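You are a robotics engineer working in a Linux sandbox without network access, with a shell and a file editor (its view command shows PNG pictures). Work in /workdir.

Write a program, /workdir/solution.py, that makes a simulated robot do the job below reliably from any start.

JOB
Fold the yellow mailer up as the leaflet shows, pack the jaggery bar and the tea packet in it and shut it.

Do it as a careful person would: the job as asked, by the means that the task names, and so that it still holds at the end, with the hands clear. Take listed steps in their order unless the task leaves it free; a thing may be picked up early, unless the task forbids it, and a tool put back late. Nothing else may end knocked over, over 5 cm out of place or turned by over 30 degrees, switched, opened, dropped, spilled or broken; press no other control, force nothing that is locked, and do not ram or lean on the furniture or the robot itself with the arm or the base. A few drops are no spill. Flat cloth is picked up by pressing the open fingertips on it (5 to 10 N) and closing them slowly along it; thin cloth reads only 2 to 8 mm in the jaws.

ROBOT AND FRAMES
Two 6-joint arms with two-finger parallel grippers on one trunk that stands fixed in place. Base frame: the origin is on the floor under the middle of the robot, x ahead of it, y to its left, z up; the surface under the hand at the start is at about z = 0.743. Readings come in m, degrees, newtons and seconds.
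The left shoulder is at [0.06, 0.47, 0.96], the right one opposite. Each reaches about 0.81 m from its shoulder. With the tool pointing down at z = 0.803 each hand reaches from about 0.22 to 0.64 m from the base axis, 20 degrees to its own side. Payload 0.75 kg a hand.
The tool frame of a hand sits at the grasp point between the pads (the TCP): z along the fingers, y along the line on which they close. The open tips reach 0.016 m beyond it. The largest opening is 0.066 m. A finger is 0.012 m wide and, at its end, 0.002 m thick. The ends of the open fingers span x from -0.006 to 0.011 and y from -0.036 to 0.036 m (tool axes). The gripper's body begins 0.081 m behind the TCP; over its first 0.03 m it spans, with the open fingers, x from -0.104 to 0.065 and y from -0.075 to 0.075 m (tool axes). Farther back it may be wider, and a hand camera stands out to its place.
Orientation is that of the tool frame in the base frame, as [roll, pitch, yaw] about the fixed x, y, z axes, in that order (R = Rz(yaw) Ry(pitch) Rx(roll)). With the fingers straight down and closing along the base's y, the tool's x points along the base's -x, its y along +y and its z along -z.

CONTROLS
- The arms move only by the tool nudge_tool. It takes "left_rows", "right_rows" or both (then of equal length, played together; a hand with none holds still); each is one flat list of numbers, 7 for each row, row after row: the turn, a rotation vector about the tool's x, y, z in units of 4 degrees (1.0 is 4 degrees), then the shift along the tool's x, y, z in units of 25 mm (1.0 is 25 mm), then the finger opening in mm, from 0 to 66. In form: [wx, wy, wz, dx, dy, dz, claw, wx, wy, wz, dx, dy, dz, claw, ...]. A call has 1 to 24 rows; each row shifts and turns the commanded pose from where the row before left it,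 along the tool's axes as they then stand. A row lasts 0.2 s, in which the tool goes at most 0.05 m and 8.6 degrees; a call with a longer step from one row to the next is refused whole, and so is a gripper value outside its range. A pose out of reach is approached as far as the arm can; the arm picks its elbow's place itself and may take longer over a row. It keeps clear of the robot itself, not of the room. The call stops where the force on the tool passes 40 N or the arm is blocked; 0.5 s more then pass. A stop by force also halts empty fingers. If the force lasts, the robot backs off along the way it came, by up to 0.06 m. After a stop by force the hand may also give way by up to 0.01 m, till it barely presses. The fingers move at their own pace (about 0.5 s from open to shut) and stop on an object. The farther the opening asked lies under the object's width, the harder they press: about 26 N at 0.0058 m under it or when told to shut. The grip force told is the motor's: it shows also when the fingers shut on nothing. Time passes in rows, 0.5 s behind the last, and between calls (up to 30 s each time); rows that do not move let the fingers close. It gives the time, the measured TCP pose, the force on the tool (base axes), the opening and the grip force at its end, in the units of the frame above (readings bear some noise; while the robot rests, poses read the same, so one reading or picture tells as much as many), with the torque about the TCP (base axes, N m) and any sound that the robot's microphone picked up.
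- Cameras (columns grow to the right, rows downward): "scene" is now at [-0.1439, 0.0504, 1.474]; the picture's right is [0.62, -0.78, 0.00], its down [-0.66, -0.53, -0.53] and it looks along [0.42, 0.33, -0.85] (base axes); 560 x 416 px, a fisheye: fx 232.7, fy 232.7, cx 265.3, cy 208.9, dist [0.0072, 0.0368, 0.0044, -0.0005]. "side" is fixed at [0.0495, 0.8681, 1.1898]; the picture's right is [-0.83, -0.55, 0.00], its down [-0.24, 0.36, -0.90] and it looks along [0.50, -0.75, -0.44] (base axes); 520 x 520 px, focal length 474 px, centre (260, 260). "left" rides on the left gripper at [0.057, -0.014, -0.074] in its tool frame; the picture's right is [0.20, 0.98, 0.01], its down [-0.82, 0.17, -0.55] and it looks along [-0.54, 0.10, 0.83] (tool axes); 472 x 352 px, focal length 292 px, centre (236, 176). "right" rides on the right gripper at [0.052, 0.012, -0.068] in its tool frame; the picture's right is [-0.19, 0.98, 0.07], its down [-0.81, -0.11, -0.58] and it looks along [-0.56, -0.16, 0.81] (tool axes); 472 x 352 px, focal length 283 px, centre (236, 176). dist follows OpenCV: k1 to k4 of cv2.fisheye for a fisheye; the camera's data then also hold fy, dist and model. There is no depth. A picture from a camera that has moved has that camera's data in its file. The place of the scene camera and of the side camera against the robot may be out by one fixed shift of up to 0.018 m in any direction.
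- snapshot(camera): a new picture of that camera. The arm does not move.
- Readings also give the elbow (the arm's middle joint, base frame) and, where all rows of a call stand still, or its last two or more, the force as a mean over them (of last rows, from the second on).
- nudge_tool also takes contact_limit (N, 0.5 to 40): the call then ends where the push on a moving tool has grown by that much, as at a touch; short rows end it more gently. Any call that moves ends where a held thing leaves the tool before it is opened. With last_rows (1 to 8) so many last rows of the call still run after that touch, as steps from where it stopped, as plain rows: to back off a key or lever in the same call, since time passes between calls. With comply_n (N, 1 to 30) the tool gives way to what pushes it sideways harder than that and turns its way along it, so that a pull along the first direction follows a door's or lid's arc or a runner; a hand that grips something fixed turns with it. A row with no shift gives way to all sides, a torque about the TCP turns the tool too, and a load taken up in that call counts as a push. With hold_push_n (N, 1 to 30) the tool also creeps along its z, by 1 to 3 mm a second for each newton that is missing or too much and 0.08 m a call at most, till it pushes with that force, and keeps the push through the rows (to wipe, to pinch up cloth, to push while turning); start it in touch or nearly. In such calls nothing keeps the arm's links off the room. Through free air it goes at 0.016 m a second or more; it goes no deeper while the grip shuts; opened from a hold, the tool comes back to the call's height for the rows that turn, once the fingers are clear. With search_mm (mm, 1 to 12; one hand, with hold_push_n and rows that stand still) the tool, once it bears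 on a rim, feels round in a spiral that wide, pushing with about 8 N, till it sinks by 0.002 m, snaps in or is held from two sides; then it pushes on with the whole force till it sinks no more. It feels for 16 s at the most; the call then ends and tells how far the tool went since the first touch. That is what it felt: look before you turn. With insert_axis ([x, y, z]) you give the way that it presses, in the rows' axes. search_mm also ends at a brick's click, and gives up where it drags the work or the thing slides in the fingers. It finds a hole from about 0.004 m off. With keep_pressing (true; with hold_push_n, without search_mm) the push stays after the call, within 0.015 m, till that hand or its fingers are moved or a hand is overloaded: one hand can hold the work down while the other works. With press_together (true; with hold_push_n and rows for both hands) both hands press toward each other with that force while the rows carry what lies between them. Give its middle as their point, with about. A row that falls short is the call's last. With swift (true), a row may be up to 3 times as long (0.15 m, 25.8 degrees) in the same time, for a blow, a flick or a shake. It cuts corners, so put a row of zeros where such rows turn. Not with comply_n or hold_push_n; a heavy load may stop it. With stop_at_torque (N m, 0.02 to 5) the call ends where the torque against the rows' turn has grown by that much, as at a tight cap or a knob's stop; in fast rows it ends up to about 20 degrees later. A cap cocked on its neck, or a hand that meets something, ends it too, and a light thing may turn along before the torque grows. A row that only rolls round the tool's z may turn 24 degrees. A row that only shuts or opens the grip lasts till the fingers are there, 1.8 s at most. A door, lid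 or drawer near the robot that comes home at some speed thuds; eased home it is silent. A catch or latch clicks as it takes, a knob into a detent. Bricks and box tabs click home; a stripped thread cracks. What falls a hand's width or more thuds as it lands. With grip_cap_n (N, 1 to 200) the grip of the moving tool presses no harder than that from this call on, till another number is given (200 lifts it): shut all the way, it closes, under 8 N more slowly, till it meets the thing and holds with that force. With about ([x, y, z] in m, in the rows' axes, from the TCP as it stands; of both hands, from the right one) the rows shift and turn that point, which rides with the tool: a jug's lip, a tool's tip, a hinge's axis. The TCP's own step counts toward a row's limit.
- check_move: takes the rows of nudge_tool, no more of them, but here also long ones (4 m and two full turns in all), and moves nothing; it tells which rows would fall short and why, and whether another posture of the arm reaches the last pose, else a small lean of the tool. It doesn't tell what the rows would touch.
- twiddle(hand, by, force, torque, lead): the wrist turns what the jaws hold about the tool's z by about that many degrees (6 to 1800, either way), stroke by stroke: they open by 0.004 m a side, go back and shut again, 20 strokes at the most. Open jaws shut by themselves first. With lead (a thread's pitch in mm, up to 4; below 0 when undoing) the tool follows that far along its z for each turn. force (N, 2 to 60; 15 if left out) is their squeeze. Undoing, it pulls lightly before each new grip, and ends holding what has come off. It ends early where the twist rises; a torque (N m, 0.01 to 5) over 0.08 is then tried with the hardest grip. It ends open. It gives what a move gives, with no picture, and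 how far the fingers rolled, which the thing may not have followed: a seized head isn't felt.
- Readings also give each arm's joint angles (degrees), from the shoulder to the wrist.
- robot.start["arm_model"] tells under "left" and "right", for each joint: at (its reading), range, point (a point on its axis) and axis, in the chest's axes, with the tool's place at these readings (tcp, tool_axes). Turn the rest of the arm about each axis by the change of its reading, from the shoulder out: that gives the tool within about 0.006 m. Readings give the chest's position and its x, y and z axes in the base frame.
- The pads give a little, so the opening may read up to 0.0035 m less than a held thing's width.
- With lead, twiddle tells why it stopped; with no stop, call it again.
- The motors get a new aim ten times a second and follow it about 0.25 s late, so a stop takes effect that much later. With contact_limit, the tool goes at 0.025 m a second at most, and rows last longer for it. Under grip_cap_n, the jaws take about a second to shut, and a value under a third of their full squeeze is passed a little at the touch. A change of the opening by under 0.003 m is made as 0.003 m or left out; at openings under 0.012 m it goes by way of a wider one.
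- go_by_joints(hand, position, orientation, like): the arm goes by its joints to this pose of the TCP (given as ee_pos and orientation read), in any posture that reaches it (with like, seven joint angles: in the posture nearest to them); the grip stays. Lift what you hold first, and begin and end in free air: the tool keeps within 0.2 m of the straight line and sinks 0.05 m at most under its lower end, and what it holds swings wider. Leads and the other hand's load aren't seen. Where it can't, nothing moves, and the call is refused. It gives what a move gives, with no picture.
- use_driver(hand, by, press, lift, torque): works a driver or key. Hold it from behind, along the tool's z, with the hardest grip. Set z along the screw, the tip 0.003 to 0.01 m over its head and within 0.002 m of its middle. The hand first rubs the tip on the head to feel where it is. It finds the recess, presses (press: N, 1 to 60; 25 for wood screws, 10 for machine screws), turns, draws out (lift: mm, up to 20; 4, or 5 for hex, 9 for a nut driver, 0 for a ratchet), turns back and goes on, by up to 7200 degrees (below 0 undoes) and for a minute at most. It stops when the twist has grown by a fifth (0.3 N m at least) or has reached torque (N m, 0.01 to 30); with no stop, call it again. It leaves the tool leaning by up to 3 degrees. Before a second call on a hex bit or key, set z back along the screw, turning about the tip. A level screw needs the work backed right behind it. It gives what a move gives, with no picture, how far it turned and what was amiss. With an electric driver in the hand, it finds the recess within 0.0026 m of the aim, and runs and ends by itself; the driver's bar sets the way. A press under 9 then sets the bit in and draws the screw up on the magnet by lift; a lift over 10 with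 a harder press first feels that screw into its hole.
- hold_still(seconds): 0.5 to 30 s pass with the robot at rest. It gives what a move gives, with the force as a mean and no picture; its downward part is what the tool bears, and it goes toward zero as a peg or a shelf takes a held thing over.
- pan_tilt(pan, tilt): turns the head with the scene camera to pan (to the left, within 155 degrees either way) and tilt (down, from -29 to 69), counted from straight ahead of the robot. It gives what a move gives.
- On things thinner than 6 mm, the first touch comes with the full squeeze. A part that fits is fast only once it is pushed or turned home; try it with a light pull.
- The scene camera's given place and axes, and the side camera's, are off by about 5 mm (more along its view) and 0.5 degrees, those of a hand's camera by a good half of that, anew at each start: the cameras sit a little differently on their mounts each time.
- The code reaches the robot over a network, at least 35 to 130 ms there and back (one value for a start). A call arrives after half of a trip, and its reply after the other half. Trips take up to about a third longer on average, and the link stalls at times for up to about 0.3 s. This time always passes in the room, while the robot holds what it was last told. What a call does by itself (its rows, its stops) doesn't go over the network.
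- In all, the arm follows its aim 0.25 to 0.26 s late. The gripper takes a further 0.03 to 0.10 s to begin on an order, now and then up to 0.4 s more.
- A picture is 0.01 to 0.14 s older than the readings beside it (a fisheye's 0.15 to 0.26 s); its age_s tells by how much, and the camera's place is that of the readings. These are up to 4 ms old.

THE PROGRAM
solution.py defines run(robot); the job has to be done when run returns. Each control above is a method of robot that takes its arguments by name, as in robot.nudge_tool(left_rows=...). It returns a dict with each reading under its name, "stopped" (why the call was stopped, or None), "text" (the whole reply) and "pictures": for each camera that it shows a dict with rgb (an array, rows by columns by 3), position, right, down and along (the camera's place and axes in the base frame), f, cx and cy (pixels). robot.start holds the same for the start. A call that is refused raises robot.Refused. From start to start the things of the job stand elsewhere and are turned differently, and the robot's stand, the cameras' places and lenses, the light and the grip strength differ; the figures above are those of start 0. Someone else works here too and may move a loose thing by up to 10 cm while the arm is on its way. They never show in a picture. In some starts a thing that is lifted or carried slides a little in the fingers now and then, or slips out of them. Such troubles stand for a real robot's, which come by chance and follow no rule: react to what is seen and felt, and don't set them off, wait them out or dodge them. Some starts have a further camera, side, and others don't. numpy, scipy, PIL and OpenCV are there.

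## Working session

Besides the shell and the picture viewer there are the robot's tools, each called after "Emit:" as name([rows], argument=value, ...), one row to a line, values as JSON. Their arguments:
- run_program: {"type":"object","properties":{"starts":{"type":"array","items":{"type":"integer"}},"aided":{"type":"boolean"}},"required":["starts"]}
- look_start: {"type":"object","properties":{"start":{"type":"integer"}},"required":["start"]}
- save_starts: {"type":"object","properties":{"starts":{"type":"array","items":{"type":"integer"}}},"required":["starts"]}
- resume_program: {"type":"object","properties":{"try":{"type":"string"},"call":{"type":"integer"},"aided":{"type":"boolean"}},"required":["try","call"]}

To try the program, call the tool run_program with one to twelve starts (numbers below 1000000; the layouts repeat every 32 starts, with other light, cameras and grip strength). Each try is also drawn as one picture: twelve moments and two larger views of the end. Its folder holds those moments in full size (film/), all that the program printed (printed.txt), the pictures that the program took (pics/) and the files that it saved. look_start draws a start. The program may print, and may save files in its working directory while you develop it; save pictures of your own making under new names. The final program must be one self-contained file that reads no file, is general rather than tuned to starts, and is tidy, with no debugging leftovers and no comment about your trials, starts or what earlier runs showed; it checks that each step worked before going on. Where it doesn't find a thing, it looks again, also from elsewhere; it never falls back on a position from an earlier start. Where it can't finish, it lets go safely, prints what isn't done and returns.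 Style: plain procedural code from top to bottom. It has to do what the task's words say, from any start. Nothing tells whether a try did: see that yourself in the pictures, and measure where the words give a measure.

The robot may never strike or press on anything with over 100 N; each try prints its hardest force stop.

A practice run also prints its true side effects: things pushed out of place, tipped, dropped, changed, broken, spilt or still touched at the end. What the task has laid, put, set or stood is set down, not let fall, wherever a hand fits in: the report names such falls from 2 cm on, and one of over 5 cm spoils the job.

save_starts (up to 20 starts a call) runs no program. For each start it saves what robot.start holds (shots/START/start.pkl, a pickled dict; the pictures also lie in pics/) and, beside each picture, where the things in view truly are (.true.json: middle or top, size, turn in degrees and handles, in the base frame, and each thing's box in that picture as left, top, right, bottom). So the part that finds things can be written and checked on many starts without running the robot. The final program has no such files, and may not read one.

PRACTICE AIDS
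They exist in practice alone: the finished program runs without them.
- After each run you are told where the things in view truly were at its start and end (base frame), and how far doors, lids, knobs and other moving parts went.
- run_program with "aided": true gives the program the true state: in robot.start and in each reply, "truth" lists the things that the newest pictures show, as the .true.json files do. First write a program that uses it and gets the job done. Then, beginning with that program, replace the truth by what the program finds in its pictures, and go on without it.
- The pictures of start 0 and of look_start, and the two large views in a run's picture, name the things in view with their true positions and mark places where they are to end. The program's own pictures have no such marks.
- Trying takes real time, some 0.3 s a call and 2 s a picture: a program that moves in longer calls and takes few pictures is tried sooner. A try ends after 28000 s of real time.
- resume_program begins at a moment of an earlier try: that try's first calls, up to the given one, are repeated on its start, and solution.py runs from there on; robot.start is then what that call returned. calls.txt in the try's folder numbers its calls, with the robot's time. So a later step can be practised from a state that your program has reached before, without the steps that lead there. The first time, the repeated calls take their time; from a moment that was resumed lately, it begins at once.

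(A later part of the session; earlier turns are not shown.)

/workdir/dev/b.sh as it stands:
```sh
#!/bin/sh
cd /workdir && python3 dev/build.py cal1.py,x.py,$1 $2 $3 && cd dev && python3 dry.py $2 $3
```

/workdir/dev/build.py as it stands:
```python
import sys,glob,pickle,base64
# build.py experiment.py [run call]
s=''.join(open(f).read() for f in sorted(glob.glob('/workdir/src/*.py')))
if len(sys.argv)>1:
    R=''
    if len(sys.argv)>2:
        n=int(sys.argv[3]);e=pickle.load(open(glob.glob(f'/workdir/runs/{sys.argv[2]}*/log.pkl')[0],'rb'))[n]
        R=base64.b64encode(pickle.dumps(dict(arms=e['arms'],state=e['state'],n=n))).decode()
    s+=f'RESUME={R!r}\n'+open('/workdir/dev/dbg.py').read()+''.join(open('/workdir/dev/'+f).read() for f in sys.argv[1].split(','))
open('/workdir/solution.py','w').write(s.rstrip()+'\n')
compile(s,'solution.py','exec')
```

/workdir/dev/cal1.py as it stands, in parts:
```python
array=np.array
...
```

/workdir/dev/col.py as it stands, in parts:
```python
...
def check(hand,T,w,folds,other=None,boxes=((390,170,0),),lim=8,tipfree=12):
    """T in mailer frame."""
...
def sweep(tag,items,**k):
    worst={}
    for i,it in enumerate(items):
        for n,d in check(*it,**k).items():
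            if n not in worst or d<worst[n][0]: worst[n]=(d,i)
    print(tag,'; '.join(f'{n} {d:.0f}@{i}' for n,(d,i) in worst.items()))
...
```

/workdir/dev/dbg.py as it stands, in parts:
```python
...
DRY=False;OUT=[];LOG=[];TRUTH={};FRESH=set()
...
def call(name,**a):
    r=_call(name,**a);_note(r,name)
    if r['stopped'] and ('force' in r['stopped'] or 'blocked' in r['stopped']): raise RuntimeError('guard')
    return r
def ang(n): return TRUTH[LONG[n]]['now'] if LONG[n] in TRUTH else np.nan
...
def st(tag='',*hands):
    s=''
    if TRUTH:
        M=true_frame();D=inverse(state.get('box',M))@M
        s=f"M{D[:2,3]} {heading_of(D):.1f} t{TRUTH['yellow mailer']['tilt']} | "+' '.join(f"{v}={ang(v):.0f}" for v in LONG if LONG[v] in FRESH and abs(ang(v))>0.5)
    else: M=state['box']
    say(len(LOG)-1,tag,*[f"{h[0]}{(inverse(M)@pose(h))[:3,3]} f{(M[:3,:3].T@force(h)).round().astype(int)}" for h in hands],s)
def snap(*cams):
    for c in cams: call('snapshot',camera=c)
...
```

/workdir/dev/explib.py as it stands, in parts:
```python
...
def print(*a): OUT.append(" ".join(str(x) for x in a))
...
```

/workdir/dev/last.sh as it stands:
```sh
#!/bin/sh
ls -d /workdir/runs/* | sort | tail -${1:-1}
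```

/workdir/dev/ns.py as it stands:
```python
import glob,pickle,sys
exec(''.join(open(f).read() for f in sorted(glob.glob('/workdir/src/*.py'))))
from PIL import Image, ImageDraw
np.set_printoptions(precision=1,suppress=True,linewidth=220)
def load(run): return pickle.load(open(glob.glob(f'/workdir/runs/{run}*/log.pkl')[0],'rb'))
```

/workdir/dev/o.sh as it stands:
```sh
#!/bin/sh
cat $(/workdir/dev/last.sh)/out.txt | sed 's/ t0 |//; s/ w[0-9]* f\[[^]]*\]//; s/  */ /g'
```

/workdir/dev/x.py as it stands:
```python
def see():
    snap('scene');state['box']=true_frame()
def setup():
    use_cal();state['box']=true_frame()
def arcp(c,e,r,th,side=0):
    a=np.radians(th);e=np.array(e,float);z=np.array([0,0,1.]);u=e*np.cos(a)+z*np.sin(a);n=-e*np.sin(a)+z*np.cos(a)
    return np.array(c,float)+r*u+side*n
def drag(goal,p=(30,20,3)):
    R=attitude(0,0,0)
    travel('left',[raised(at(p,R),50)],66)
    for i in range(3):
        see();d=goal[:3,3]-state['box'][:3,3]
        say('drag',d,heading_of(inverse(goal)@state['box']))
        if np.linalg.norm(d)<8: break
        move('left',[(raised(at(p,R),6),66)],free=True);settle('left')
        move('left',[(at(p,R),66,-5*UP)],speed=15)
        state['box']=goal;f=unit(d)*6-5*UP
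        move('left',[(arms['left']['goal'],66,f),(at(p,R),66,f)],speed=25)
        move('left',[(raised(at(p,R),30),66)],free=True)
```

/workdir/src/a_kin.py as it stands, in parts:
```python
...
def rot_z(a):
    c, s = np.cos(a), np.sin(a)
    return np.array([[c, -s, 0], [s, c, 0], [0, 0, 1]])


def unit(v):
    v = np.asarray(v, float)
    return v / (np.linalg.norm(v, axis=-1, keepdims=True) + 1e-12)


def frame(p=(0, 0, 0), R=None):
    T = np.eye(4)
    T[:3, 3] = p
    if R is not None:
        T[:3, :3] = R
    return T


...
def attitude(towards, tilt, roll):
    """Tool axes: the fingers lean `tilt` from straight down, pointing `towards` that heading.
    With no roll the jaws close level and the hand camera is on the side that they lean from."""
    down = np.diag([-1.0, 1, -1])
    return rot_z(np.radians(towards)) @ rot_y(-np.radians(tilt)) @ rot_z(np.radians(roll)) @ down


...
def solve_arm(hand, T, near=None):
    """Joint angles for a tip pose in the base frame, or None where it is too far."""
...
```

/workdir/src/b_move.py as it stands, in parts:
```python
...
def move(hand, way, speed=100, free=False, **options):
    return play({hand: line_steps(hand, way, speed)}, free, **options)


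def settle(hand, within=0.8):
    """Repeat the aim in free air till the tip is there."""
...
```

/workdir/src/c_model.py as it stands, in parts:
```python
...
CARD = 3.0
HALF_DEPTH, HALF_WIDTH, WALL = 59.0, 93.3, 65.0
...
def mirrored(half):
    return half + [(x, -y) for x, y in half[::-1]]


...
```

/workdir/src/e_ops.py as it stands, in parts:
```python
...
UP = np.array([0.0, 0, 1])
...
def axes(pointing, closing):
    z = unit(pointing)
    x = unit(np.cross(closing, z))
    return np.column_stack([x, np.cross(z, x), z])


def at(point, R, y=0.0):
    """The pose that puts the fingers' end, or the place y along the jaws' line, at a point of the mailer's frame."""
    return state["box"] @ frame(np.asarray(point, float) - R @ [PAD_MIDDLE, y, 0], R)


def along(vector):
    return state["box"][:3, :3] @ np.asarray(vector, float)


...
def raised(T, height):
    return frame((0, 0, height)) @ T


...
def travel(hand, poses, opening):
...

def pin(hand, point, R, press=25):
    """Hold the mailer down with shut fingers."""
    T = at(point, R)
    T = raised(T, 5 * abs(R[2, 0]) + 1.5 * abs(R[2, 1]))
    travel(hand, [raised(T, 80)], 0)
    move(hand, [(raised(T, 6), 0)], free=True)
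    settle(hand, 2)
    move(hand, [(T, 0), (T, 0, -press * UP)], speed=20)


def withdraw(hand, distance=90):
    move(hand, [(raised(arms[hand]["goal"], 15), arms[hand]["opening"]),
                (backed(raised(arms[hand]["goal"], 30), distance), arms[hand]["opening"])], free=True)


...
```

Emit:
resume_program(try="030_start1", call=50, aided=true)

```text
start 1: the program ran to its end; ended at 96 s after 11 calls; force stops 0; side effects: tea mailer is still touched; picture: runs/031_start1/film.png
truly, at the start (base frame, m): yellow mailer middle [0.332, -0.007, 0.744], turned -81.0 degrees; jaggery bar middle [0.347, -0.326, 0.756], turned -119.0 degrees; yellow mailer inside top [0.336, -0.007, 0.745], turned -81.0 degrees; tea packet middle [0.431, -0.342, 0.757], turned 80.0 degrees; yellow mailer back wall middle [0.423, 0.007, 0.744], turned to -0.0 degrees (shut 90.0, open 0.0); parcel tray middle [0.389, -0.334, 0.749], turned -100.0 degrees; yellow mailer left outer wall middle [0.313, 0.117, 0.744], turned to -0.0 degrees (shut 90.0, open 0.0); yellow mailer left back ear middle [0.404, 0.121, 0.744], turned to 0.0 degrees (shut 90.0, open 0.0); yellow mailer right inner wall middle [0.362, -0.202, 0.744], turned to 0.0 degrees (shut 90.0, open 0.0); yellow mailer front wall middle [0.242, -0.021, 0.744], turned to 0.0 degrees (shut 90.0, open 0.0); yellow mailer left wall top middle [0.308, 0.153, 0.744], turned to 0.0 degrees (shut 90.0, open 0.0); yellow mailer right wall top middle [0.357, -0.167, 0.744], turned to 0.0 degrees (shut 90.0, open 0.0); yellow mailer left front ear middle [0.226, 0.094, 0.744], turned to -0.0 degrees (shut 90.0, open 0.0); yellow mailer lid middle [0.512, 0.02, 0.744], turned to -0.0 degrees (shut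 90.0, open 0.0); yellow mailer right back ear middle [0.439, -0.109, 0.744], turned to 0.0 degrees (shut 90.0, open 0.0); yellow mailer right outer wall middle [0.351, -0.132, 0.744], turned to -0.0 degrees (shut 90.0, open 0.0)
truly, at the end (base frame, m): yellow mailer middle [0.397, 0.168, 0.744], turned -94.0 degrees; jaggery bar middle [0.347, -0.326, 0.756], turned -119.0 degrees; yellow mailer inside top [0.401, 0.167, 0.745], turned -94.0 degrees; tea packet middle [0.431, -0.342, 0.757], turned 80.0 degrees; yellow mailer right outer wall middle [0.389, 0.042, 0.744], turned to 0.0 degrees (shut 90.0, open 0.0); yellow mailer front wall middle [0.306, 0.173, 0.748], turned to 6.6 degrees (shut 90.0, open 0.0); yellow mailer right back ear middle [0.48, 0.046, 0.744], turned to 0.1 degrees (shut 90.0, open 0.0); yellow mailer right wall top middle [0.387, 0.006, 0.744], turned to 0.0 degrees (shut 90.0, open 0.0); yellow mailer back wall middle [0.489, 0.162, 0.744], turned to 0.0 degrees (shut 90.0, open 0.0); yellow mailer left front ear middle [0.314, 0.289, 0.747], turned to 0.0 degrees (shut 90.0, open 0.0); yellow mailer right inner wall middle [0.385, -0.029, 0.744], turned to 0.0 degrees (shut 90.0, open 0.0); yellow mailer right front ear middle [0.3, 0.057, 0.747], turned to 0.0 degrees (shut 90.0, open 0.0); yellow mailer left outer wall middle [0.405, 0.293, 0.744], turned to 0.0 degrees (shut 90.0, open 0.0); yellow mailer right lid wing middle [0.572, 0.051, 0.744], turned to 0.0 degrees (shut 90.0, open 0.0); yellow mailer lid middle [0.578, 0.157, 0.744], turned to -0.0 degrees (shut 90.0, open 0.0); yellow mailer left inner wall middle [0.409, 0.364, 0.744], turned to 0.0 degrees (shut 90.0, open 0.0)
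truly, parts that move: yellow mailer back wall turns from 90 (shut) to 0 (open) degrees: -0 at the start, -0 to -0 on the way, 0 at the end; yellow mailer left outer wall turns from 90 (shut) to 0 (open) degrees: -0 at the start, -0 to -0 on the way, 0 at the end; yellow mailer left back ear turns from 90 (shut) to 0 (open) degrees: 0 at the start, 0 to 0.1 on the way, 0.1 at the end; yellow mailer right inner wall turns from 90 (shut) to 0 (open) degrees: 0 at the start, 0 to 0 on the way, 0 at the end; yellow mailer front wall turns from 90 (shut) to 0 (open) degrees: 0 at the start, 0 to 17.8 on the way, 6.6 at the end; yellow mailer left wall top turns from 90 (shut) to 0 (open) degrees: 0 at the start, 0 to 0 on the way, -0 at the end; yellow mailer right wall top turns from 90 (shut) to 0 (open) degrees: 0 at the start, 0 to 0 on the way, 0 at the end; yellow mailer left front ear turns from 90 (shut) to 0 (open) degrees: -0 at the start, -0 to -0 on the way, 0 at the end
```

```bash
cd /workdir && dev/o.sh
```

```text
53 seat l[-90.5 33.7 4.1] f[-7 5 3] M[3. 0.5] -1.3 F=6
54 10 l[-89.1 27.1 10.9] f[-2 -3 -4] M[5.9 1.6] -2.8 F=12
55 15 l[-88.4 27. 15.2] f[-1 -2 -5] M[6.3 1.8] -3.2 F=15
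56 20 l[-89.3 24.2 20.9] f[ 0 -3 -5] M[8.1 2.5] -4.3 F=17
57 25 l[-90. 22.2 25.2] f[ 0 -1 -5] M[10.1 3.5] -5.4 F=18
58 30 l[-85.7 21.6 32.8] f[ 1 -1 -3] M[10.1 3.5] -5.5 F=7
59 35 l[-84.3 24.1 35.2] f[ 1 -1 -4] M[10.1 3.5] -5.5 F=7
60 40 l[-78.1 23.2 40.2] f[-1 1 -4] M[10.1 3.5] -5.5 F=7
```

```bash
cd /workdir
python3 - <<'E'
p='/workdir/src/e_ops.py';s=open(p).read()
a=s.index('def pin(');b=s.index('def withdraw')
s=s[:a]+'''def pin(hand, point, R, opening, press=27):
    """Hold the mailer down with the ends of the fingers."""
    T = raised(at(point, R), 5 * abs(R[2, 0]))
    travel(hand, [raised(T, 80)], opening)
    move(hand, [(raised(T, 6), opening)], free=True)
    settle(hand, 2)
    move(hand, [(T, opening), (T, opening, -press * UP)], speed=20)


'''+s[b:]
open(p,'w').write(s)
E
cd dev; python3 -c "
from col import *
def arcp(c,e,r,th,side=0):
    a=np.radians(th);e=np.array(e,float);return np.array(c,float)+r*(e*np.cos(a)+UP*np.sin(a))+side*(UP*np.cos(a)-e*np.sin(a))
for yf,hp,hd,ht in((-20,(25,-30,7),90,50),(-20,(25,-30,7),105,50),(20,(25,0,7),90,50),(20,(25,-20,7),90,50),(20,(25,-20,7),75,50)):
  H=(at(hp,attitude(hd,ht,0)),66);it=[]
  for t in range(0,181,20):
    R=attitude(0,np.interp(t,[0,40,170],[7,14,45]),-90);it.append(('left',at(arcp((-59,yf,1.5),(-1,0,0),np.interp(t,[0,80],[64,48]),min(t,172),-1.5),R,np.sign(-R[0,1])*32),64,{'front':min(t,172)},H))
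  sweep(f'{yf} {hp} {hd}',it+[('right',*H,{'front':172})],boxes=((390,170,0),(385,240,10)))
"
```

```text
-20 (25, -30, 7) 90 fp:other fp 10@0; rail:other rail 27@0; rail:other dummy 2@7; fm:front 1@3; fp:other dummy 4@6; fm:other fp 3@9; dummy:other rail 14@9; fp:front 0@10; joint(390, 170, 0) 2@10; joint(385, 240, 10) -90@10
-20 (25, -30, 7) 105 fp:other fp 26@0; fm:front 1@3; rail:other dummy 8@7; fp:other dummy 11@6; fm:other fp 10@9; dummy:other rail 28@9; fp:front -1@10; joint(390, 170, 0) -90@10; joint(385, 240, 10) -90@10
20 (25, 0, 7) 90 fp:other fp 17@0; rail:other dummy 5@8; fm:front 1@3; fp:other dummy 11@6; fm:other fp 11@9; dummy:other rail 14@9; fp:front 0@10; cam:right front ear 6@10; joint(390, 170, 0) -7@10; joint(385, 240, 10) -90@10
20 (25, -20, 7) 90 fm:front 1@3; rail:other dummy 22@8; fp:other dummy 28@6; dummy:other rail 14@9; fm:other fp 29@9; fp:front 0@10; cam:right front ear 7@10; joint(390, 170, 0) -0@10; joint(385, 240, 10) -90@10
20 (25, -20, 7) 75 fp:other fp 19@0; dummy:other rail 4@9; rail:other dummy 15@8; fm:front 1@3; fp:other dummy 22@6; fm:other fp 22@9; fp:front 1@10; cam:right front ear 7@10; joint(390, 170, 0) 6@10; joint(385, 240, 10) -90@10
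```

```bash
cd /workdir && cat > dev/e3.py <<'E'
def main():
    see()
    c=(-59,24,1.5);e=np.array((-1,0,0.));f=unit((1,-.2,0))
    def A(p,al,push=(0,0,0),w=64):
        R=attitude(0,al,-90);return (at(np.maximum(p,[-999,-999,0.]),R,np.sign(-R[0,1])*w/2),w,along(push))
    edge=arcp(c,e,64.3,0)*[1,1,0]
    travel('left',[A(edge+[-5,0,60],7)[0]],64)
    pin('right',(22,-45,3),attitude(85,50,0),66,30);st('pin','right')
    for i in range(3):
        see()
        move('left',[A(edge+[-4,0,3],7)],free=True);settle('left')
        move('left',[A(edge+4*e,7,-2*UP),A(edge+2*e,7,2*f-2*UP),A(edge,7,4*f-2*UP),A(edge,7,7*f)]);st('seat','left')
        for ts in((1,2,4,6,10),(13,16,20),(24,27,30),(35,40)): move('left',[A(arcp(c,e,64.3,t)-(1.5+t/8)*UP,7+t/6,8*f) for t in ts],speed=25);st(ts[-1],'left')
        if ang('F')>25: break
        move('left',[A(edge+[-5,0,60],7)],free=True)
    first=True
    for top,wait in((120,0),(120,0),(120,10),(120,30),(120,90)):
        a=40 if DRY else ang('F')
        if a<25: break
        move('left',[A(arcp(c,e,max(48,58-(t-40)/4),t,-1.5),np.interp(t,[50,170],[14,45])) for t in np.linspace(a+5 if first else a-8,top,14)],speed=50);st(f'push{top}','left')
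        first=False
        for i in range(wait//10): call('hold_still',seconds=10)
        move('left',[A(arcp(c,e,52,t,-1.5),np.interp(t,[50,170],[14,45])) for t in np.linspace(top-10,top*.42,7)]);st(f'off {wait}')
    snap('side')
E
dev/b.sh e3.py 020 16
```

```text
dry time 67
```

Emit:
resume_program(try="020_start1", call=16, aided=true)

```text
start 1: the program ran to its end; ended at 62 s after 31 calls; force stops 0; side effects: tea mailer is still touched; picture: runs/032_start1/film.png
truly, at the start (base frame, m): yellow mailer middle [0.332, -0.007, 0.744], turned -81.0 degrees; jaggery bar middle [0.347, -0.326, 0.756], turned -119.0 degrees; yellow mailer inside top [0.336, -0.007, 0.745], turned -81.0 degrees; tea packet middle [0.431, -0.342, 0.757], turned 80.0 degrees; yellow mailer back wall middle [0.423, 0.007, 0.744], turned to -0.0 degrees (shut 90.0, open 0.0); parcel tray middle [0.389, -0.334, 0.749], turned -100.0 degrees; yellow mailer left outer wall middle [0.313, 0.117, 0.744], turned to -0.0 degrees (shut 90.0, open 0.0); yellow mailer left back ear middle [0.404, 0.121, 0.744], turned to 0.0 degrees (shut 90.0, open 0.0); yellow mailer right inner wall middle [0.362, -0.202, 0.744], turned to 0.0 degrees (shut 90.0, open 0.0); yellow mailer front wall middle [0.242, -0.021, 0.744], turned to 0.0 degrees (shut 90.0, open 0.0); yellow mailer left wall top middle [0.308, 0.153, 0.744], turned to 0.0 degrees (shut 90.0, open 0.0); yellow mailer right wall top middle [0.357, -0.167, 0.744], turned to 0.0 degrees (shut 90.0, open 0.0); yellow mailer left front ear middle [0.226, 0.094, 0.744], turned to -0.0 degrees (shut 90.0, open 0.0); yellow mailer lid middle [0.512, 0.02, 0.744], turned to -0.0 degrees (shut 90.0, open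 0.0); yellow mailer right back ear middle [0.439, -0.109, 0.744], turned to 0.0 degrees (shut 90.0, open 0.0); yellow mailer right outer wall middle [0.351, -0.132, 0.744], turned to -0.0 degrees (shut 90.0, open 0.0)
truly, at the end (base frame, m): yellow mailer middle [0.4, 0.165, 0.744], turned -89.0 degrees; jaggery bar middle [0.347, -0.326, 0.756], turned -119.0 degrees; yellow mailer inside top [0.404, 0.165, 0.745], turned -89.0 degrees; tea packet middle [0.431, -0.342, 0.757], turned 80.0 degrees; yellow mailer right outer wall middle [0.402, 0.039, 0.744], turned to 0.0 degrees (shut 90.0, open 0.0); yellow mailer front wall middle [0.309, 0.164, 0.744], turned to 1.0 degrees (shut 90.0, open 0.0); yellow mailer back wall middle [0.491, 0.167, 0.744], turned to 0.0 degrees (shut 90.0, open 0.0); yellow mailer right back ear middle [0.492, 0.051, 0.744], turned to 0.0 degrees (shut 90.0, open 0.0); yellow mailer right wall top middle [0.402, 0.004, 0.744], turned to -0.0 degrees (shut 90.0, open 0.0); yellow mailer right front ear middle [0.311, 0.048, 0.744], turned to 0.0 degrees (shut 90.0, open 0.0); yellow mailer left front ear middle [0.308, 0.28, 0.744], turned to 0.0 degrees (shut 90.0, open 0.0); yellow mailer right inner wall middle [0.403, -0.032, 0.744], turned to -0.0 degrees (shut 90.0, open 0.0); yellow mailer left outer wall middle [0.398, 0.291, 0.744], turned to 0.0 degrees (shut 90.0, open 0.0); yellow mailer right lid wing middle [0.583, 0.062, 0.744], turned to 0.0 degrees (shut 90.0, open 0.0); yellow mailer lid middle [0.581, 0.168, 0.744], turned to -0.0 degrees (shut 90.0, open 0.0); yellow mailer left back ear middle [0.488, 0.283, 0.744], turned to 0.0 degrees (shut 90.0, open 0.0)
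truly, parts that move: yellow mailer back wall turns from 90 (shut) to 0 (open) degrees: -0 at the start, -0 to -0 on the way, 0 at the end; yellow mailer left outer wall turns from 90 (shut) to 0 (open) degrees: -0 at the start, -0 to 0.1 on the way, 0 at the end; yellow mailer left back ear turns from 90 (shut) to 0 (open) degrees: 0 at the start, 0 to 0 on the way, 0 at the end; yellow mailer right inner wall turns from 90 (shut) to 0 (open) degrees: 0 at the start, 0 to 0 on the way, -0 at the end; yellow mailer front wall turns from 90 (shut) to 0 (open) degrees: 0 at the start, 0 to 1.2 on the way, 1 at the end; yellow mailer left wall top turns from 90 (shut) to 0 (open) degrees: 0 at the start, 0 to 0 on the way, 0 at the end; yellow mailer right wall top turns from 90 (shut) to 0 (open) degrees: 0 at the start, 0 to 0 on the way, -0 at the end; yellow mailer left front ear turns from 90 (shut) to 0 (open) degrees: -0 at the start, -0 to -0 on the way, 0 at the end
```

```bash
cd /workdir && dev/o.sh
```

```text
22 pin r[ 23.3 -43.5 9.6] f[ 2 3 17] M[0. 0.] 0.0 
25 seat l[-91.2 18.4 3.2] f[-9 7 3] M[ 0.8 -0.2] -0.3 
26 10 l[-84.9 13.2 17.8] f[ 3 -4 -4] M[ 2.8 -0.1] -0.9 F=1
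27 20 l[-80.9 14.5 29.4] f[ 2 -2 -3] M[ 2.8 -0.1] -0.9 F=1
28 30 l[-77.1 15. 39.3] f[ 3 -3 -3] M[ 2.8 -0.1] -0.9 F=1
29 40 l[-71.8 14.7 48.2] f[ 0 1 -2] M[ 2.8 -0.1] -0.9 F=1
33 seat l[-90.7 20.6 2.7] f[-11 7 8] M[0. 0.] 0.0 F=1
34 10 l[-87.9 16.5 18.7] f[ 1 -3 -1] M[ 4. -0.7] -0.1 
35 20 l[-82.4 14.5 30.6] f[ 3 -4 -3] M[ 4. -0.7] -0.1 
36 30 l[-78.6 14.6 40.9] f[ 2 -4 -3] M[ 4. -0.7] -0.1 
37 40 l[-73.9 15.4 48.9] f[-1 1 -4] M[ 4. -0.7] -0.1 
41 seat l[-90.5 20.1 2.9] f[-10 7 3] M[0. 0.] -0.0 
42 10 l[-85.9 14.9 18.9] f[ 2 -3 -3] M[ 2.8 -0.7] -0.2 F=1
43 20 l[-80.3 14.6 29.8] f[ 3 -3 -4] M[ 2.8 -0.7] -0.2 F=1
44 30 l[-77. 15.5 39.4] f[ 2 -3 -3] M[ 2.8 -0.7] -0.2 F=1
45 40 l[-71.1 14.7 49.3] f[ 1 -1 -2] M[ 2.8 -0.7] -0.2 F=1
```

```bash
cd /workdir && cat > dev/e3.py <<'E'
def fork(th,y,tilt,w,rho=135,off=0,push=0):
    a,t=np.radians([th,tilt]);N=np.array([-np.sin(a),0,np.cos(a)]);R=axes((0,-np.sin(t),-np.cos(t)),N)
    if (R[:,0]@[np.cos(a),0,np.sin(a)])>0: R=R@rot_z(np.pi)
    P=np.array([59+rho*np.cos(a),y,1.5+rho*np.sin(a)])-N*(1.5+off)
    return (at(P,R,-np.sign(R[:,1]@N)*w/2),w,along(N*push))
def F(th,push=0): return fork(th,np.interp(th,[5,35],[124,112]),np.interp(th,[0,25,130,165],[58,78,78,62]),np.interp(th,[0,40],[50,30]),push=push)
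def main():
    see()
    travel('left',[raised(fork(0,146,58,50)[0],60)],50)
    pin('right',(-15,-60,3),attitude(80,50,0),66,30);st('pin','right');see()
    move('left',[fork(0,146,58,50,off=-3)],free=True);settle('left')
    move('left',[fork(0,144,58,50),fork(0,124,58,50)],speed=20);st('in','left')
    for ts in((3,6,10),(15,20,30),(40,50,60),(70,80)): move('left',[F(t,2) for t in ts],speed=60);st(ts[-1],'left')
    if ang('B')<40 and not DRY: return
    move('left',[F(t) for t in(70,60,50,38)]);st('back')
    withdraw('right',0);pin('right',(0,-178,3),attitude(80,45,0),66,30);st('pin','right');see()
    for top,wait in((120,0),(120,0),(120,10),(120,30),(120,90),(162,0),(162,30)):
        a=40 if DRY else ang('B')
        move('left',[F(t,2) for t in np.linspace(a,top,10)]);st(f'push{top}','left')
        for i in range(wait//10): call('hold_still',seconds=10)
        for t in np.arange(top-15,40,-9):
            move('left',[F(t)])
            if ang('B')>t+3 or DRY or abs(ang('B')-a)<.7: break
            a=ang('B')
        st(f'off {wait} {t}')
    snap('side')
E
dev/b.sh e3.py 030 31
```

```text
 l fp:Lwing 0
run:523 main:581 move:290 line_steps:270 Trouble("a pose is out of the left arm's reach")
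dry time 32
```

```bash
cd /workdir/dev && python3 -c "
from col import *
exec(open('e3.py').read());q=None
for t in range(0,171,20):
    T,w,_=F(t);q=solve_arm('left',frame((390,170,741))@T,q);print(t,np.degrees(q).round(),check('left',T,w,{'back':t},lim=10))
" | sed 's/np.float64//g; s/\.[0-9]*)/)/g'
```

```text
0 [  1.  60.  68.  64.  71. -33.] {'fp:left wing': (0), 'rail:table': (8)}
20 [ -2.  59.  73.  76.  81. -61.] {'fp:left wing': (-1)}
40 [ -2.  52.  83.  80.  83. -85.] {'fp:left wing': (-0)}
60 [  -3.   43.   96.   80.   83. -109.] {'fp:left wing': (-1)}
80 [  -3.   36.  108.   80.   82. -134.] {'fp:left wing': (-1)}
100 [  -4.   32.  120.   81.   81. -161.] {'fp:left wing': (0)}
120 [ -4.  32. 129.  82.  80. 170.] {'fp:left wing': (1), 'joint(390, 170, 0)': (4)}
140 [ -4.  34. 135.  82.  75. 143.] {}
160 [ -3.  35. 139.  84.  65. 119.] {}
```

```bash
cd /workdir && sed -i 's/np.sin(a)\])>0: R=R/np.sin(a)])<0: R=R/' dev/e3.py; dev/b.sh e3.py 030 31
```

```text
 l fm:Lwing 0; rail:table 1; dummy:table 3
dry time 97
```

```bash
cd /workdir && sed -i 's/\[0,25,130,165\],\[58,78,78,62\]/[0,45,120,165],[56,76,76,56]/; s/,58,50/,56,50/g' dev/e3.py; dev/b.sh e3.py 030 31
```

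```text
 l fm:Lwing 1
dry time 97
```

Emit:
resume_program(try="030_start1", call=31, aided=true)

```text
start 1: the program ran to its end; ended at 326 s after 63 calls; force stops 0; side effects: tea mailer right inner is still touched; picture: runs/033_start1/film.png
truly, at the start (base frame, m): yellow mailer middle [0.332, -0.007, 0.744], turned -81.0 degrees; jaggery bar middle [0.347, -0.326, 0.756], turned -119.0 degrees; yellow mailer inside top [0.336, -0.007, 0.745], turned -81.0 degrees; tea packet middle [0.431, -0.342, 0.757], turned 80.0 degrees; yellow mailer back wall middle [0.423, 0.007, 0.744], turned to -0.0 degrees (shut 90.0, open 0.0); parcel tray middle [0.389, -0.334, 0.749], turned -100.0 degrees; yellow mailer left outer wall middle [0.313, 0.117, 0.744], turned to -0.0 degrees (shut 90.0, open 0.0); yellow mailer left back ear middle [0.404, 0.121, 0.744], turned to 0.0 degrees (shut 90.0, open 0.0); yellow mailer right inner wall middle [0.362, -0.202, 0.744], turned to 0.0 degrees (shut 90.0, open 0.0); yellow mailer front wall middle [0.242, -0.021, 0.744], turned to 0.0 degrees (shut 90.0, open 0.0); yellow mailer left wall top middle [0.308, 0.153, 0.744], turned to 0.0 degrees (shut 90.0, open 0.0); yellow mailer right wall top middle [0.357, -0.167, 0.744], turned to 0.0 degrees (shut 90.0, open 0.0); yellow mailer left front ear middle [0.226, 0.094, 0.744], turned to -0.0 degrees (shut 90.0, open 0.0); yellow mailer lid middle [0.512, 0.02, 0.744], turned to -0.0 degrees (shut 90.0, open 0.0); yellow mailer right back ear middle [0.439, -0.109, 0.744], turned to 0.0 degrees (shut 90.0, open 0.0); yellow mailer right outer wall middle [0.351, -0.132, 0.744], turned to -0.0 degrees (shut 90.0, open 0.0)
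truly, at the end (base frame, m): yellow mailer middle [0.392, 0.163, 0.744], turned -89.0 degrees; jaggery bar middle [0.347, -0.326, 0.756], turned -119.0 degrees; yellow mailer inside top [0.396, 0.163, 0.745], turned -89.0 degrees; tea packet middle [0.431, -0.342, 0.757], turned 80.0 degrees; yellow mailer right inner wall middle [0.394, -0.034, 0.744], turned to 0.5 degrees (shut 90.0, open 0.0); yellow mailer right wall top middle [0.394, 0.001, 0.744], turned to -0.5 degrees (shut 90.0, open 0.0); yellow mailer right outer wall middle [0.393, 0.037, 0.744], turned to 0.0 degrees (shut 90.0, open 0.0); yellow mailer left front ear middle [0.3, 0.278, 0.744], turned to 0.0 degrees (shut 90.0, open 0.0); yellow mailer left outer wall middle [0.39, 0.289, 0.744], turned to 0.0 degrees (shut 90.0, open 0.0); yellow mailer right back ear middle [0.462, 0.048, 0.773], turned to -1.2 degrees (shut 90.0, open 0.0); yellow mailer left inner wall middle [0.389, 0.36, 0.744], turned to -0.0 degrees (shut 90.0, open 0.0); yellow mailer right front ear middle [0.303, 0.046, 0.744], turned to 1.3 degrees (shut 90.0, open 0.0); yellow mailer left back ear middle [0.459, 0.28, 0.773], turned to -1.2 degrees (shut 90.0, open 0.0); yellow mailer front wall middle [0.3, 0.162, 0.744], turned to 0.0 degrees (shut 90.0, open 0.0); yellow mailer left lid wing middle [0.474, 0.268, 0.865], turned to 27.0 degrees (shut 90.0, open 0.0); yellow mailer right lid wing middle [0.488, 0.058, 0.862], turned to 0.0 degrees (shut 90.0, open 0.0)
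truly, parts that move: yellow mailer back wall turns from 90 (shut) to 0 (open) degrees: -0 at the start, -0 to 67.8 on the way, 67.8 at the end; yellow mailer left outer wall turns from 90 (shut) to 0 (open) degrees: -0 at the start, -0 to -0 on the way, 0 at the end; yellow mailer left back ear turns from 90 (shut) to 0 (open) degrees: 0 at the start, -2.7 to 0.1 on the way, -1.2 at the end; yellow mailer right inner wall turns from 90 (shut) to 0 (open) degrees: 0 at the start, 0 to 0.6 on the way, 0.5 at the end; yellow mailer front wall turns from 90 (shut) to 0 (open) degrees: 0 at the start, 0 to 0 on the way, 0 at the end; yellow mailer left wall top turns from 90 (shut) to 0 (open) degrees: 0 at the start, 0 to 0 on the way, -0 at the end; yellow mailer right wall top turns from 90 (shut) to 0 (open) degrees: 0 at the start, -0.5 to 0 on the way, -0.5 at the end; yellow mailer left front ear turns from 90 (shut) to 0 (open) degrees: -0 at the start, -0 to -0 on the way, 0 at the end
```

```bash
cd /workdir && dev/o.sh
```

```text
38 pin r[-15.2 -57.3 9.3] f[ 1 1 17] M[-0. -0.1] 0.0 Lw=9
45 in l[192.4 110.8 24.4] f[-5 1 2] M[0. 0.] 0.0 Lw=10
46 10 l[184.4 111.3 44.5] f[ 7 -1 -5] M[0. 0.] 0.0 B=5 lid=2 Lw=18
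47 30 l[162.5 112.3 82.8] f[ 7 1 -6] M[ 0.2 -0.4] -0.3 B=17 lid=9 Lw=33
48 60 l[111.9 112.6 122.8] f[ 6 1 -6] M[ 0.2 -0.4] -0.3 B=44 lid=9 Lw=42
49 80 l[ 67.2 113.4 134.8] f[ 5 1 -5] M[ 0.2 -0.4] -0.3 B=64 lid=8 Lw=44
50 back M[ 0.2 -0.4] -0.3 B=33 lid=2 Lw=25
56 pin r[ 1.7 -175.4 8.3] f[-4 -7 30] M[-0. -0.6] -0.5 B=32 lid=2 Lw=24
58 push120 l[-19.1 116.4 109. ] f[4 0 2] M[-0. -0.1] -0.1 t2 | Ro=1 Ri=1 Rfe=1 Lw=36
59 off 0 105 M[-0. -0.1] -0.1 t2 | lid=5 Ro=2 Ri=1 Rfe=2 Lw=34
61 push120 l[-18.8 114.4 110.3] f[3 1 1] M[0. 0.2] -0.1 lid=5 Ri=1 Rfe=1 Lw=27
63 off 0 96 M[0. 0.2] -0.1 lid=4 Ri=1 Rfe=1 Lw=26
64 push120 l[-19.7 114.5 109.3] f[2 0 2] M[0.3 0.2] 0.2 lid=5 Rfe=1 Lw=27
66 off 10 105 M[0.3 0.2] 0.2 lid=4 Rfe=1 Lw=26
68 push120 l[-19.8 115.3 109.5] f[3 1 2] M[0.3 0.2] 0.2 lid=4 Rfe=1 Lw=25
72 off 30 105 M[0.3 0.2] 0.2 lid=4 Rfe=1 Lw=25
74 push120 l[-20.8 114.8 108.6] f[3 0 1] M[0.7 0.2] 0.2 Rfe=1 Lw=26
84 off 90 105 M[0.7 0.2] 0.2 lid=4 Rfe=1 Lw=26
86 push162 l[-71.1 123.5 31.2] f[3 2 3] M[0.7 0.2] 0.2 Lbe=-3 Rfe=1 Rbe=-3 Lw=56
87 off 0 147 M[0.7 0.2] 0.2 Lbe=-1 Rfe=1 Rbe=-1 Lw=53
89 push162 l[-71.4 122. 30.1] f[ 2 -1 2] M[0.7 0.2] 0.2 Lbe=-1 Rfe=1 Rbe=-1 Lw=27
93 off 30 147 M[0.7 0.2] 0.2 Lbe=-1 Rfe=1 Rbe=-1 Lw=27
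```

```bash
cd /workdir
python3 - <<'E'
p='/workdir/dev/e3.py';s=open(p).read()
open('/workdir/dev/e4.py','w').write(s)
s=s[:s.index('def main')].replace("np.interp(th,[5,35],[124,112])","78")+'''def main():
    for top,wait in((120,0),(120,0),(120,10),(120,30),(120,90),(165,0),(165,20),(165,60)):
        move('left',[F(t,2) for t in np.linspace(40,top,10)]);snap('side');st(f'push{top}','left')
        for i in range(wait//10): call('hold_still',seconds=10)
        for t in np.arange(top-20,30,-8):
            move('left',[F(t)])
            if ang('B')>t+1 or (DRY and t<60): break
        st(f'off {wait} {t}')
        move('left',[F(t)])
        globals()['F0']=t
'''
s=s.replace("np.linspace(40,top,10)","np.linspace(globals().get('F0',40),top,10)")
open(p,'w').write(s)
E
dev/b.sh e3.py 033 56
```

```text
dry time 130
```

Emit:
resume_program(try="033_start1", call=56, aided=true)

```text
start 1: the program ran to its end; ended at 450 s after 122 calls; force stops 0; side effects: tea mailer lid is still touched; tea mailer right inner is still touched; picture: runs/034_start1/film.png
truly, at the start (base frame, m): yellow mailer middle [0.332, -0.007, 0.744], turned -81.0 degrees; jaggery bar middle [0.347, -0.326, 0.756], turned -119.0 degrees; yellow mailer inside top [0.336, -0.007, 0.745], turned -81.0 degrees; tea packet middle [0.431, -0.342, 0.757], turned 80.0 degrees; yellow mailer back wall middle [0.423, 0.007, 0.744], turned to -0.0 degrees (shut 90.0, open 0.0); parcel tray middle [0.389, -0.334, 0.749], turned -100.0 degrees; yellow mailer left outer wall middle [0.313, 0.117, 0.744], turned to -0.0 degrees (shut 90.0, open 0.0); yellow mailer left back ear middle [0.404, 0.121, 0.744], turned to 0.0 degrees (shut 90.0, open 0.0); yellow mailer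 right inner wall middle [0.362, -0.202, 0.744], turned to 0.0 degrees (shut 90.0, open 0.0); yellow mailer front wall middle [0.242, -0.021, 0.744], turned to 0.0 degrees (shut 90.0, open 0.0); yellow mailer left wall top middle [0.308, 0.153, 0.744], turned to 0.0 degrees (shut 90.0, open 0.0); yellow mailer right wall top middle [0.357, -0.167, 0.744], turned to 0.0 degrees (shut 90.0, open 0.0); yellow mailer left front ear middle [0.226, 0.094, 0.744], turned to -0.0 degrees (shut 90.0, open 0.0); yellow mailer lid middle [0.512, 0.02, 0.744], turned to -0.0 degrees (shut 90.0, open 0.0); yellow mailer right back ear middle [0.439, -0.109, 0.744], turned to 0.0 degrees (shut 90.0, open 0.0); yellow mailer right outer wall middle [0.351, -0.132, 0.744], turned to -0.0 degrees (shut 90.0, open 0.0)
truly, at the end (base frame, m): yellow mailer middle [0.392, 0.163, 0.744], turned -89.0 degrees; jaggery bar middle [0.347, -0.326, 0.756], turned -119.0 degrees; yellow mailer inside top [0.396, 0.163, 0.745], turned -89.0 degrees; tea packet middle [0.431, -0.342, 0.757], turned 80.0 degrees; yellow mailer right inner wall middle [0.394, -0.034, 0.744], turned to 0.5 degrees (shut 90.0, open 0.0); yellow mailer left lid wing middle [0.535, 0.271, 0.829], turned to 5.6 degrees (shut 90.0, open 0.0); yellow mailer right wall top middle [0.394, 0.001, 0.744], turned to -0.5 degrees (shut 90.0, open 0.0); yellow mailer right outer wall middle [0.393, 0.037, 0.744], turned to 0.0 degrees (shut 90.0, open 0.0); yellow mailer lid middle [0.538, 0.165, 0.827], turned to 20.4 degrees (shut 90.0, open 0.0); yellow mailer left back ear middle [0.476, 0.28, 0.761], turned to -1.2 degrees (shut 90.0, open 0.0); yellow mailer right back ear middle [0.478, 0.048, 0.761], turned to -1.2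 degrees (shut 90.0, open 0.0); yellow mailer right front ear middle [0.303, 0.046, 0.744], turned to 1.2 degrees (shut 90.0, open 0.0); yellow mailer tuck flap middle [0.587, 0.165, 0.898], turned to 0.1 degrees (shut 90.0, open 0.0); yellow mailer back wall middle [0.478, 0.164, 0.762], turned to 34.4 degrees (shut 90.0, open 0.0); yellow mailer right lid wing middle [0.539, 0.059, 0.828], turned to 0.0 degrees (shut 90.0, open 0.0); yellow mailer left outer wall middle [0.39, 0.289, 0.744], turned to -0.0 degrees (shut 90.0, open 0.0)
truly, parts that move: yellow mailer back wall turns from 90 (shut) to 0 (open) degrees: -0 at the start, -0 to 98.5 on the way, 34.4 at the end; yellow mailer left outer wall turns from 90 (shut) to 0 (open) degrees: -0 at the start, -0.5 to 0.4 on the way, -0 at the end; yellow mailer left back ear turns from 90 (shut) to 0 (open) degrees: 0 at the start, -8 to 0.1 on the way, -1.2 at the end; yellow mailer right inner wall turns from 90 (shut) to 0 (open) degrees: 0 at the start, 0 to 0.7 on the way, 0.5 at the end; yellow mailer front wall turns from 90 (shut) to 0 (open) degrees: 0 at the start, 0 to 0 on the way, 0 at the end; yellow mailer left wall top turns from 90 (shut) to 0 (open) degrees: 0 at the start, 0 to 0.3 on the way, 0.2 at the end; yellow mailer right wall top turns from 90 (shut) to 0 (open) degrees: 0 at the start, -0.6 to 0 on the way, -0.5 at the end; yellow mailer left front ear turns from 90 (shut) to 0 (open) degrees: -0 at the start, -0 to -0 on the way, 0 at the end
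```

```bash
cd /workdir && dev/o.sh
```

```text
58 push120 l[-19.6 82.3 110.1] f[3 2 1] M[-0. -0.7] -0.6 t2 | lid=6 Ro=2 Rt=-1 Ri=1 Rfe=2 Rbe=-2 Lw=22
65 off 0 52 M[-0. -0.3] -0.6 B=53 lid=1 Ri=1 Rfe=1 Rbe=-1 Lw=21
68 push120 l[-20.1 81.7 109.6] f[3 0 2] M[ 0.3 -0.4] -0.3 lid=4 Ri=1 Rfe=1 Rbe=-1 Lw=21
75 off 0 52 M[ 0.2 -0.4] -0.3 B=56 lid=1 Ri=1 Rfe=1 Rbe=-1 Lw=21
78 push120 l[-20.1 82.1 109.7] f[2 0 1] M[ 0.7 -0.4] -0.3 lid=4 Rfe=1 Rbe=-1 Lw=21
85 off 10 60 M[ 0.7 -0.4] -0.3 B=65 lid=1 Rfe=1 Rbe=-1 Lw=21
88 push120 l[-20.6 80. 109.5] f[3 0 2] M[ 1. -0.4] -0.6 lid=3 Rfe=1 Rbe=-1 Lw=21
97 off 30 60 M[ 1. -0.4] -0.6 B=65 lid=1 Rfe=1 Rbe=-1 Lw=21
100 push120 l[-21.4 81.9 109.1] f[2 1 2] M[ 1. -0.4] -0.6 lid=3 Rfe=1 Rbe=-1 Lw=21
115 off 90 60 M[ 1. -0.4] -0.6 B=66 lid=1 Rfe=1 Rbe=-1 Lw=21
119 push165 l[-73.7 88.3 25.4] f[2 1 4] M[ 1. -0.5] -0.6 lid=45 Lbe=-8 Rbe=-8
131 off 0 57 M[ 1. -0.4] -0.6 B=59 lid=17 Lbe=-1 Rfe=1 Rbe=-1 Lw=9
135 push165 l[-75.4 88.4 24.2] f[3 1 3] M[ 1. -0.5] -0.6 lid=49 Lbe=-4 Rbe=-4 Lw=-1
152 off 20 33 M[ 1. -0.4] -0.6 B=35 lid=19 Lbe=-1 Rfe=1 Rbe=-1 Lw=7
156 push165 l[-75.5 87.8 24.9] f[2 0 4] M[ 1. -0.5] -0.6 lid=50 Lbe=-3 Rbe=-3 Lw=-2
177 off 60 33 M[ 1. -0.4] -0.6 B=35 lid=20 Lbe=-1 Rfe=1 Rbe=-1 Lw=6
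```

```bash
cd /workdir
python3 - <<'E'
p='/workdir/src/e_ops.py';s=open(p).read()
import re
s=re.sub(r"(\n    st\(.*\))",r"\1 #D",s)
open(p,'w').write(s)
E
cat > src/f_job.py <<'E'
def swing(crease, outward, radius, angle, lift=0.0):
    """A point of a panel that is folded up by `angle`; `lift` counts from its middle towards its inner face."""
    c, s = np.cos(np.radians(angle)), np.sin(np.radians(angle))
    outward = np.array([*outward, 0.0])
    return np.array([*crease, CARD / 2]) + outward * (radius * c - lift * s) + UP * (radius * s + lift * c)


def inward(outward, angle):
    return swing((0, 0), outward, 0, angle, 1) - UP * CARD / 2


def fork_at(angle, y):
    """The left hand's open jaws round the lid's wing, one finger under it."""
    tilt, opening = np.interp(angle, (0, 45), (56, 76)), np.interp(angle, (0, 40), (50, 30))
    R = axes(attitude(-90, tilt, 0)[:, 2], inward((1, 0), angle))
    return at(swing((HALF_DEPTH, y), (1, 0), 135, angle, -CARD / 2), R, -opening / 2), opening


def lift_back():
    travel("left", [raised(fork_at(0, 146)[0], 60)], 50)
    pin("right", (-15, -60, CARD), attitude(80, 50, 0), 66)
    see() #D
    move("left", [(raised(fork_at(0, 146)[0], 3), 50)], free=True)
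    settle("left")
    move("left", [fork_at(0, 144), fork_at(0, 124)], speed=20)
    move("left", [(*fork_at(a, np.interp(a, (3, 50), (124, 80))), along(2 * inward((1, 0), a)))
                  for a in (3, 6, 10, 15, 20, 30, 40, 50, 60, 70, 80)], speed=70)
    st('forked', 'left') #D
    move("left", [fork_at(a, 80) for a in (70, 60, 50, 40, 35)] + [fork_at(35, 160)], free=True)
    withdraw("right", 0)


def crease_back(start):
    def pusher(angle, y=72, push=0):
        radius = np.interp(angle, (100, 120, 140, 155), (135, 100, 68, 52))
        R = attitude(-90, np.interp(angle, (100, 160), (72, 45)), 0)
        point = swing((HALF_DEPTH, y), (1, 0), radius, angle, -3 - 3 * abs(np.cos(np.radians(angle))))
        return at(point, R), 0, along(push * inward((1, 0), angle))

    pin("right", (0, -180, CARD), attitude(80, 45, 0), 66)
    travel("left", [pusher(start - 10, 165)[0]], 0)
    move("left", [pusher(start - 10)], free=True)
    for angles in (np.linspace(start, 100, 7), (110, 120, 130), (140, 150), (160, 170, 174)):
        move("left", [pusher(a, push=np.interp(a, (100, 140, 174), (2, 6, 20))) for a in angles], speed=70)
        snap('side'); st(angles[-1], 'left') #D
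    call("hold_still", seconds=12)
    move("left", [pusher(a) for a in range(170, 75, -10)] + [pusher(80, 170)], speed=80, free=True)
E
cat > dev/e3.py <<'E'
def main():
    see();lift_back();see();st('lifted');crease_back(35 if DRY else ang('B'));see();st('done');withdraw('right')
E
dev/b.sh e3.py 030 31; cd dev; python3 -c "
from col import *
def pusher(angle, y=72, push=0):
        radius = np.interp(angle, (100, 120, 140, 155), (135, 100, 68, 52))
        R = attitude(-90, np.interp(angle, (100, 160), (72, 45)), 0)
        return at(swing((HALF_DEPTH, y), (1, 0), radius, angle, -3 - 3 * abs(np.cos(np.radians(angle)))),R)
sweep('p',[('left',pusher(a),0,{'back':a,'left wing':22}) for a in range(30,175,10)])"
```

```text
lift_back:505 l fm:Lwing 1
dry time 60
p fp:lid -0@2; fp:left wing -1@3; fm:lid -0@4; fm:left wing -1@5
```

Emit:
resume_program(try="030_start1", call=31, aided=true)

```text
start 1: the program ran to its end; ended at 130 s after 34 calls; force stops 0; side effects: none; picture: runs/035_start1/film.png
truly, at the start (base frame, m): yellow mailer middle [0.332, -0.007, 0.744], turned -81.0 degrees; jaggery bar middle [0.347, -0.326, 0.756], turned -119.0 degrees; yellow mailer inside top [0.336, -0.007, 0.745], turned -81.0 degrees; tea packet middle [0.431, -0.342, 0.757], turned 80.0 degrees; yellow mailer back wall middle [0.423, 0.007, 0.744], turned to -0.0 degrees (shut 90.0, open 0.0); parcel tray middle [0.389, -0.334, 0.749], turned -100.0 degrees; yellow mailer left outer wall middle [0.313, 0.117, 0.744], turned to -0.0 degrees (shut 90.0, open 0.0); yellow mailer left back ear middle [0.404, 0.121, 0.744], turned to 0.0 degrees (shut 90.0, open 0.0); yellow mailer right inner wall middle [0.362, -0.202, 0.744], turned to 0.0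 degrees (shut 90.0, open 0.0); yellow mailer front wall middle [0.242, -0.021, 0.744], turned to 0.0 degrees (shut 90.0, open 0.0); yellow mailer left wall top middle [0.308, 0.153, 0.744], turned to 0.0 degrees (shut 90.0, open 0.0); yellow mailer right wall top middle [0.357, -0.167, 0.744], turned to 0.0 degrees (shut 90.0, open 0.0); yellow mailer left front ear middle [0.226, 0.094, 0.744], turned to -0.0 degrees (shut 90.0, open 0.0); yellow mailer lid middle [0.512, 0.02, 0.744], turned to -0.0 degrees (shut 90.0, open 0.0); yellow mailer right back ear middle [0.439, -0.109, 0.744], turned to 0.0 degrees (shut 90.0, open 0.0); yellow mailer right outer wall middle [0.351, -0.132, 0.744], turned to -0.0 degrees (shut 90.0, open 0.0)
truly, at the end (base frame, m): yellow mailer middle [0.39, 0.159, 0.744], turned -90.0 degrees; jaggery bar middle [0.347, -0.326, 0.756], turned -119.0 degrees; yellow mailer inside top [0.394, 0.159, 0.745], turned -90.0 degrees; tea packet middle [0.431, -0.342, 0.757], turned 80.0 degrees; yellow mailer left lid wing middle [0.447, 0.265, 0.867], turned to 10.9 degrees (shut 90.0, open 0.0); yellow mailer right inner wall middle [0.39, -0.038, 0.744], turned to 0.2 degrees (shut 90.0, open 0.0); yellow mailer left back ear middle [0.456, 0.274, 0.775], turned to -14.6 degrees (shut 90.0, open 0.0); yellow mailer right wall top middle [0.39, -0.003, 0.744], turned to -0.2 degrees (shut 90.0, open 0.0); yellow mailer right lid wing middle [0.451, 0.053, 0.867], turned to 0.0 degrees (shut 90.0, open 0.0); yellow mailer left inner wall middle [0.39, 0.356, 0.744], turned to 0.0 degrees (shut 90.0, open 0.0); yellow mailer right outer wall middle [0.39, 0.033, 0.744], turned to 0.0 degrees (shut 90.0, open 0.0); yellow mailer left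 wall top middle [0.39, 0.321, 0.744], turned to 0.0 degrees (shut 90.0, open 0.0); yellow mailer right back ear middle [0.458, 0.044, 0.775], turned to -17.3 degrees (shut 90.0, open 0.0); yellow mailer left outer wall middle [0.39, 0.285, 0.744], turned to 0.0 degrees (shut 90.0, open 0.0); yellow mailer lid middle [0.451, 0.159, 0.866], turned to 0.9 degrees (shut 90.0, open 0.0); yellow mailer right front ear middle [0.3, 0.043, 0.744], turned to 1.3 degrees (shut 90.0, open 0.0)
truly, parts that move: yellow mailer back wall turns from 90 (shut) to 0 (open) degrees: -0 at the start, -0 to 149.6 on the way, 149.6 at the end; yellow mailer left outer wall turns from 90 (shut) to 0 (open) degrees: -0 at the start, -0.2 to -0 on the way, 0 at the end; yellow mailer left back ear turns from 90 (shut) to 0 (open) degrees: 0 at the start, -29.8 to 0.1 on the way, -14.6 at the end; yellow mailer right inner wall turns from 90 (shut) to 0 (open) degrees: 0 at the start, 0 to 3.7 on the way, 0.2 at the end; yellow mailer front wall turns from 90 (shut) to 0 (open) degrees: 0 at the start, 0 to 0 on the way, 0 at the end; yellow mailer left wall top turns from 90 (shut) to 0 (open) degrees: 0 at the start, 0 to 0 on the way, 0 at the end; yellow mailer right wall top turns from 90 (shut) to 0 (open) degrees: 0 at the start, -0.6 to 4.4 on the way, -0.2 at the end; yellow mailer left front ear turns from 90 (shut) to 0 (open) degrees: -0 at the start, -0 to -0 on the way, 0 at the end
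```

```bash
cd /workdir && dev/o.sh
```

```text
43 forked l[ 65.3 81.6 134.4] f[ 6 0 -4] M[ 2. -1.4] -1.3 B=77 lid=8 Lw=11
46 lifted M[0. 0.] 0.0 B=31 lid=1 Lw=11
55 100.0 l[ 39.1 73.3 137.8] f[ 6 1 -3] M[ 1. -2.1] -0.7 t11 | B=101 lid=4 Ro=3 Rt=4 Ri=4 Rfe=1 Rbe=-3 Lw=22
57 130 l[ 2.8 68.7 67.5] f[3 1 4] M[1. 0.3] -0.6 B=134 lid=4 Rt=-1 Ri=1 Rfe=1 Rbe=-1 Lw=11
59 150 l[18.1 68.3 43. ] f[ 2 0 18] M[-1. 0.7] 0.0 B=142 lid=2 Lbe=-8 Rfe=1 Rbe=-8 Lw=11
61 174 l[27.6 70.6 30.2] f[ 7 -3 34] M[-1. 0.7] 0.0 B=146 lid=2 Lbe=-20 Rfe=1 Rbe=-20 Lw=11
64 done M[0. 0.] 0.0 lid=1 Lbe=-15 Rfe=1 Rbe=-17 Lw=11
```

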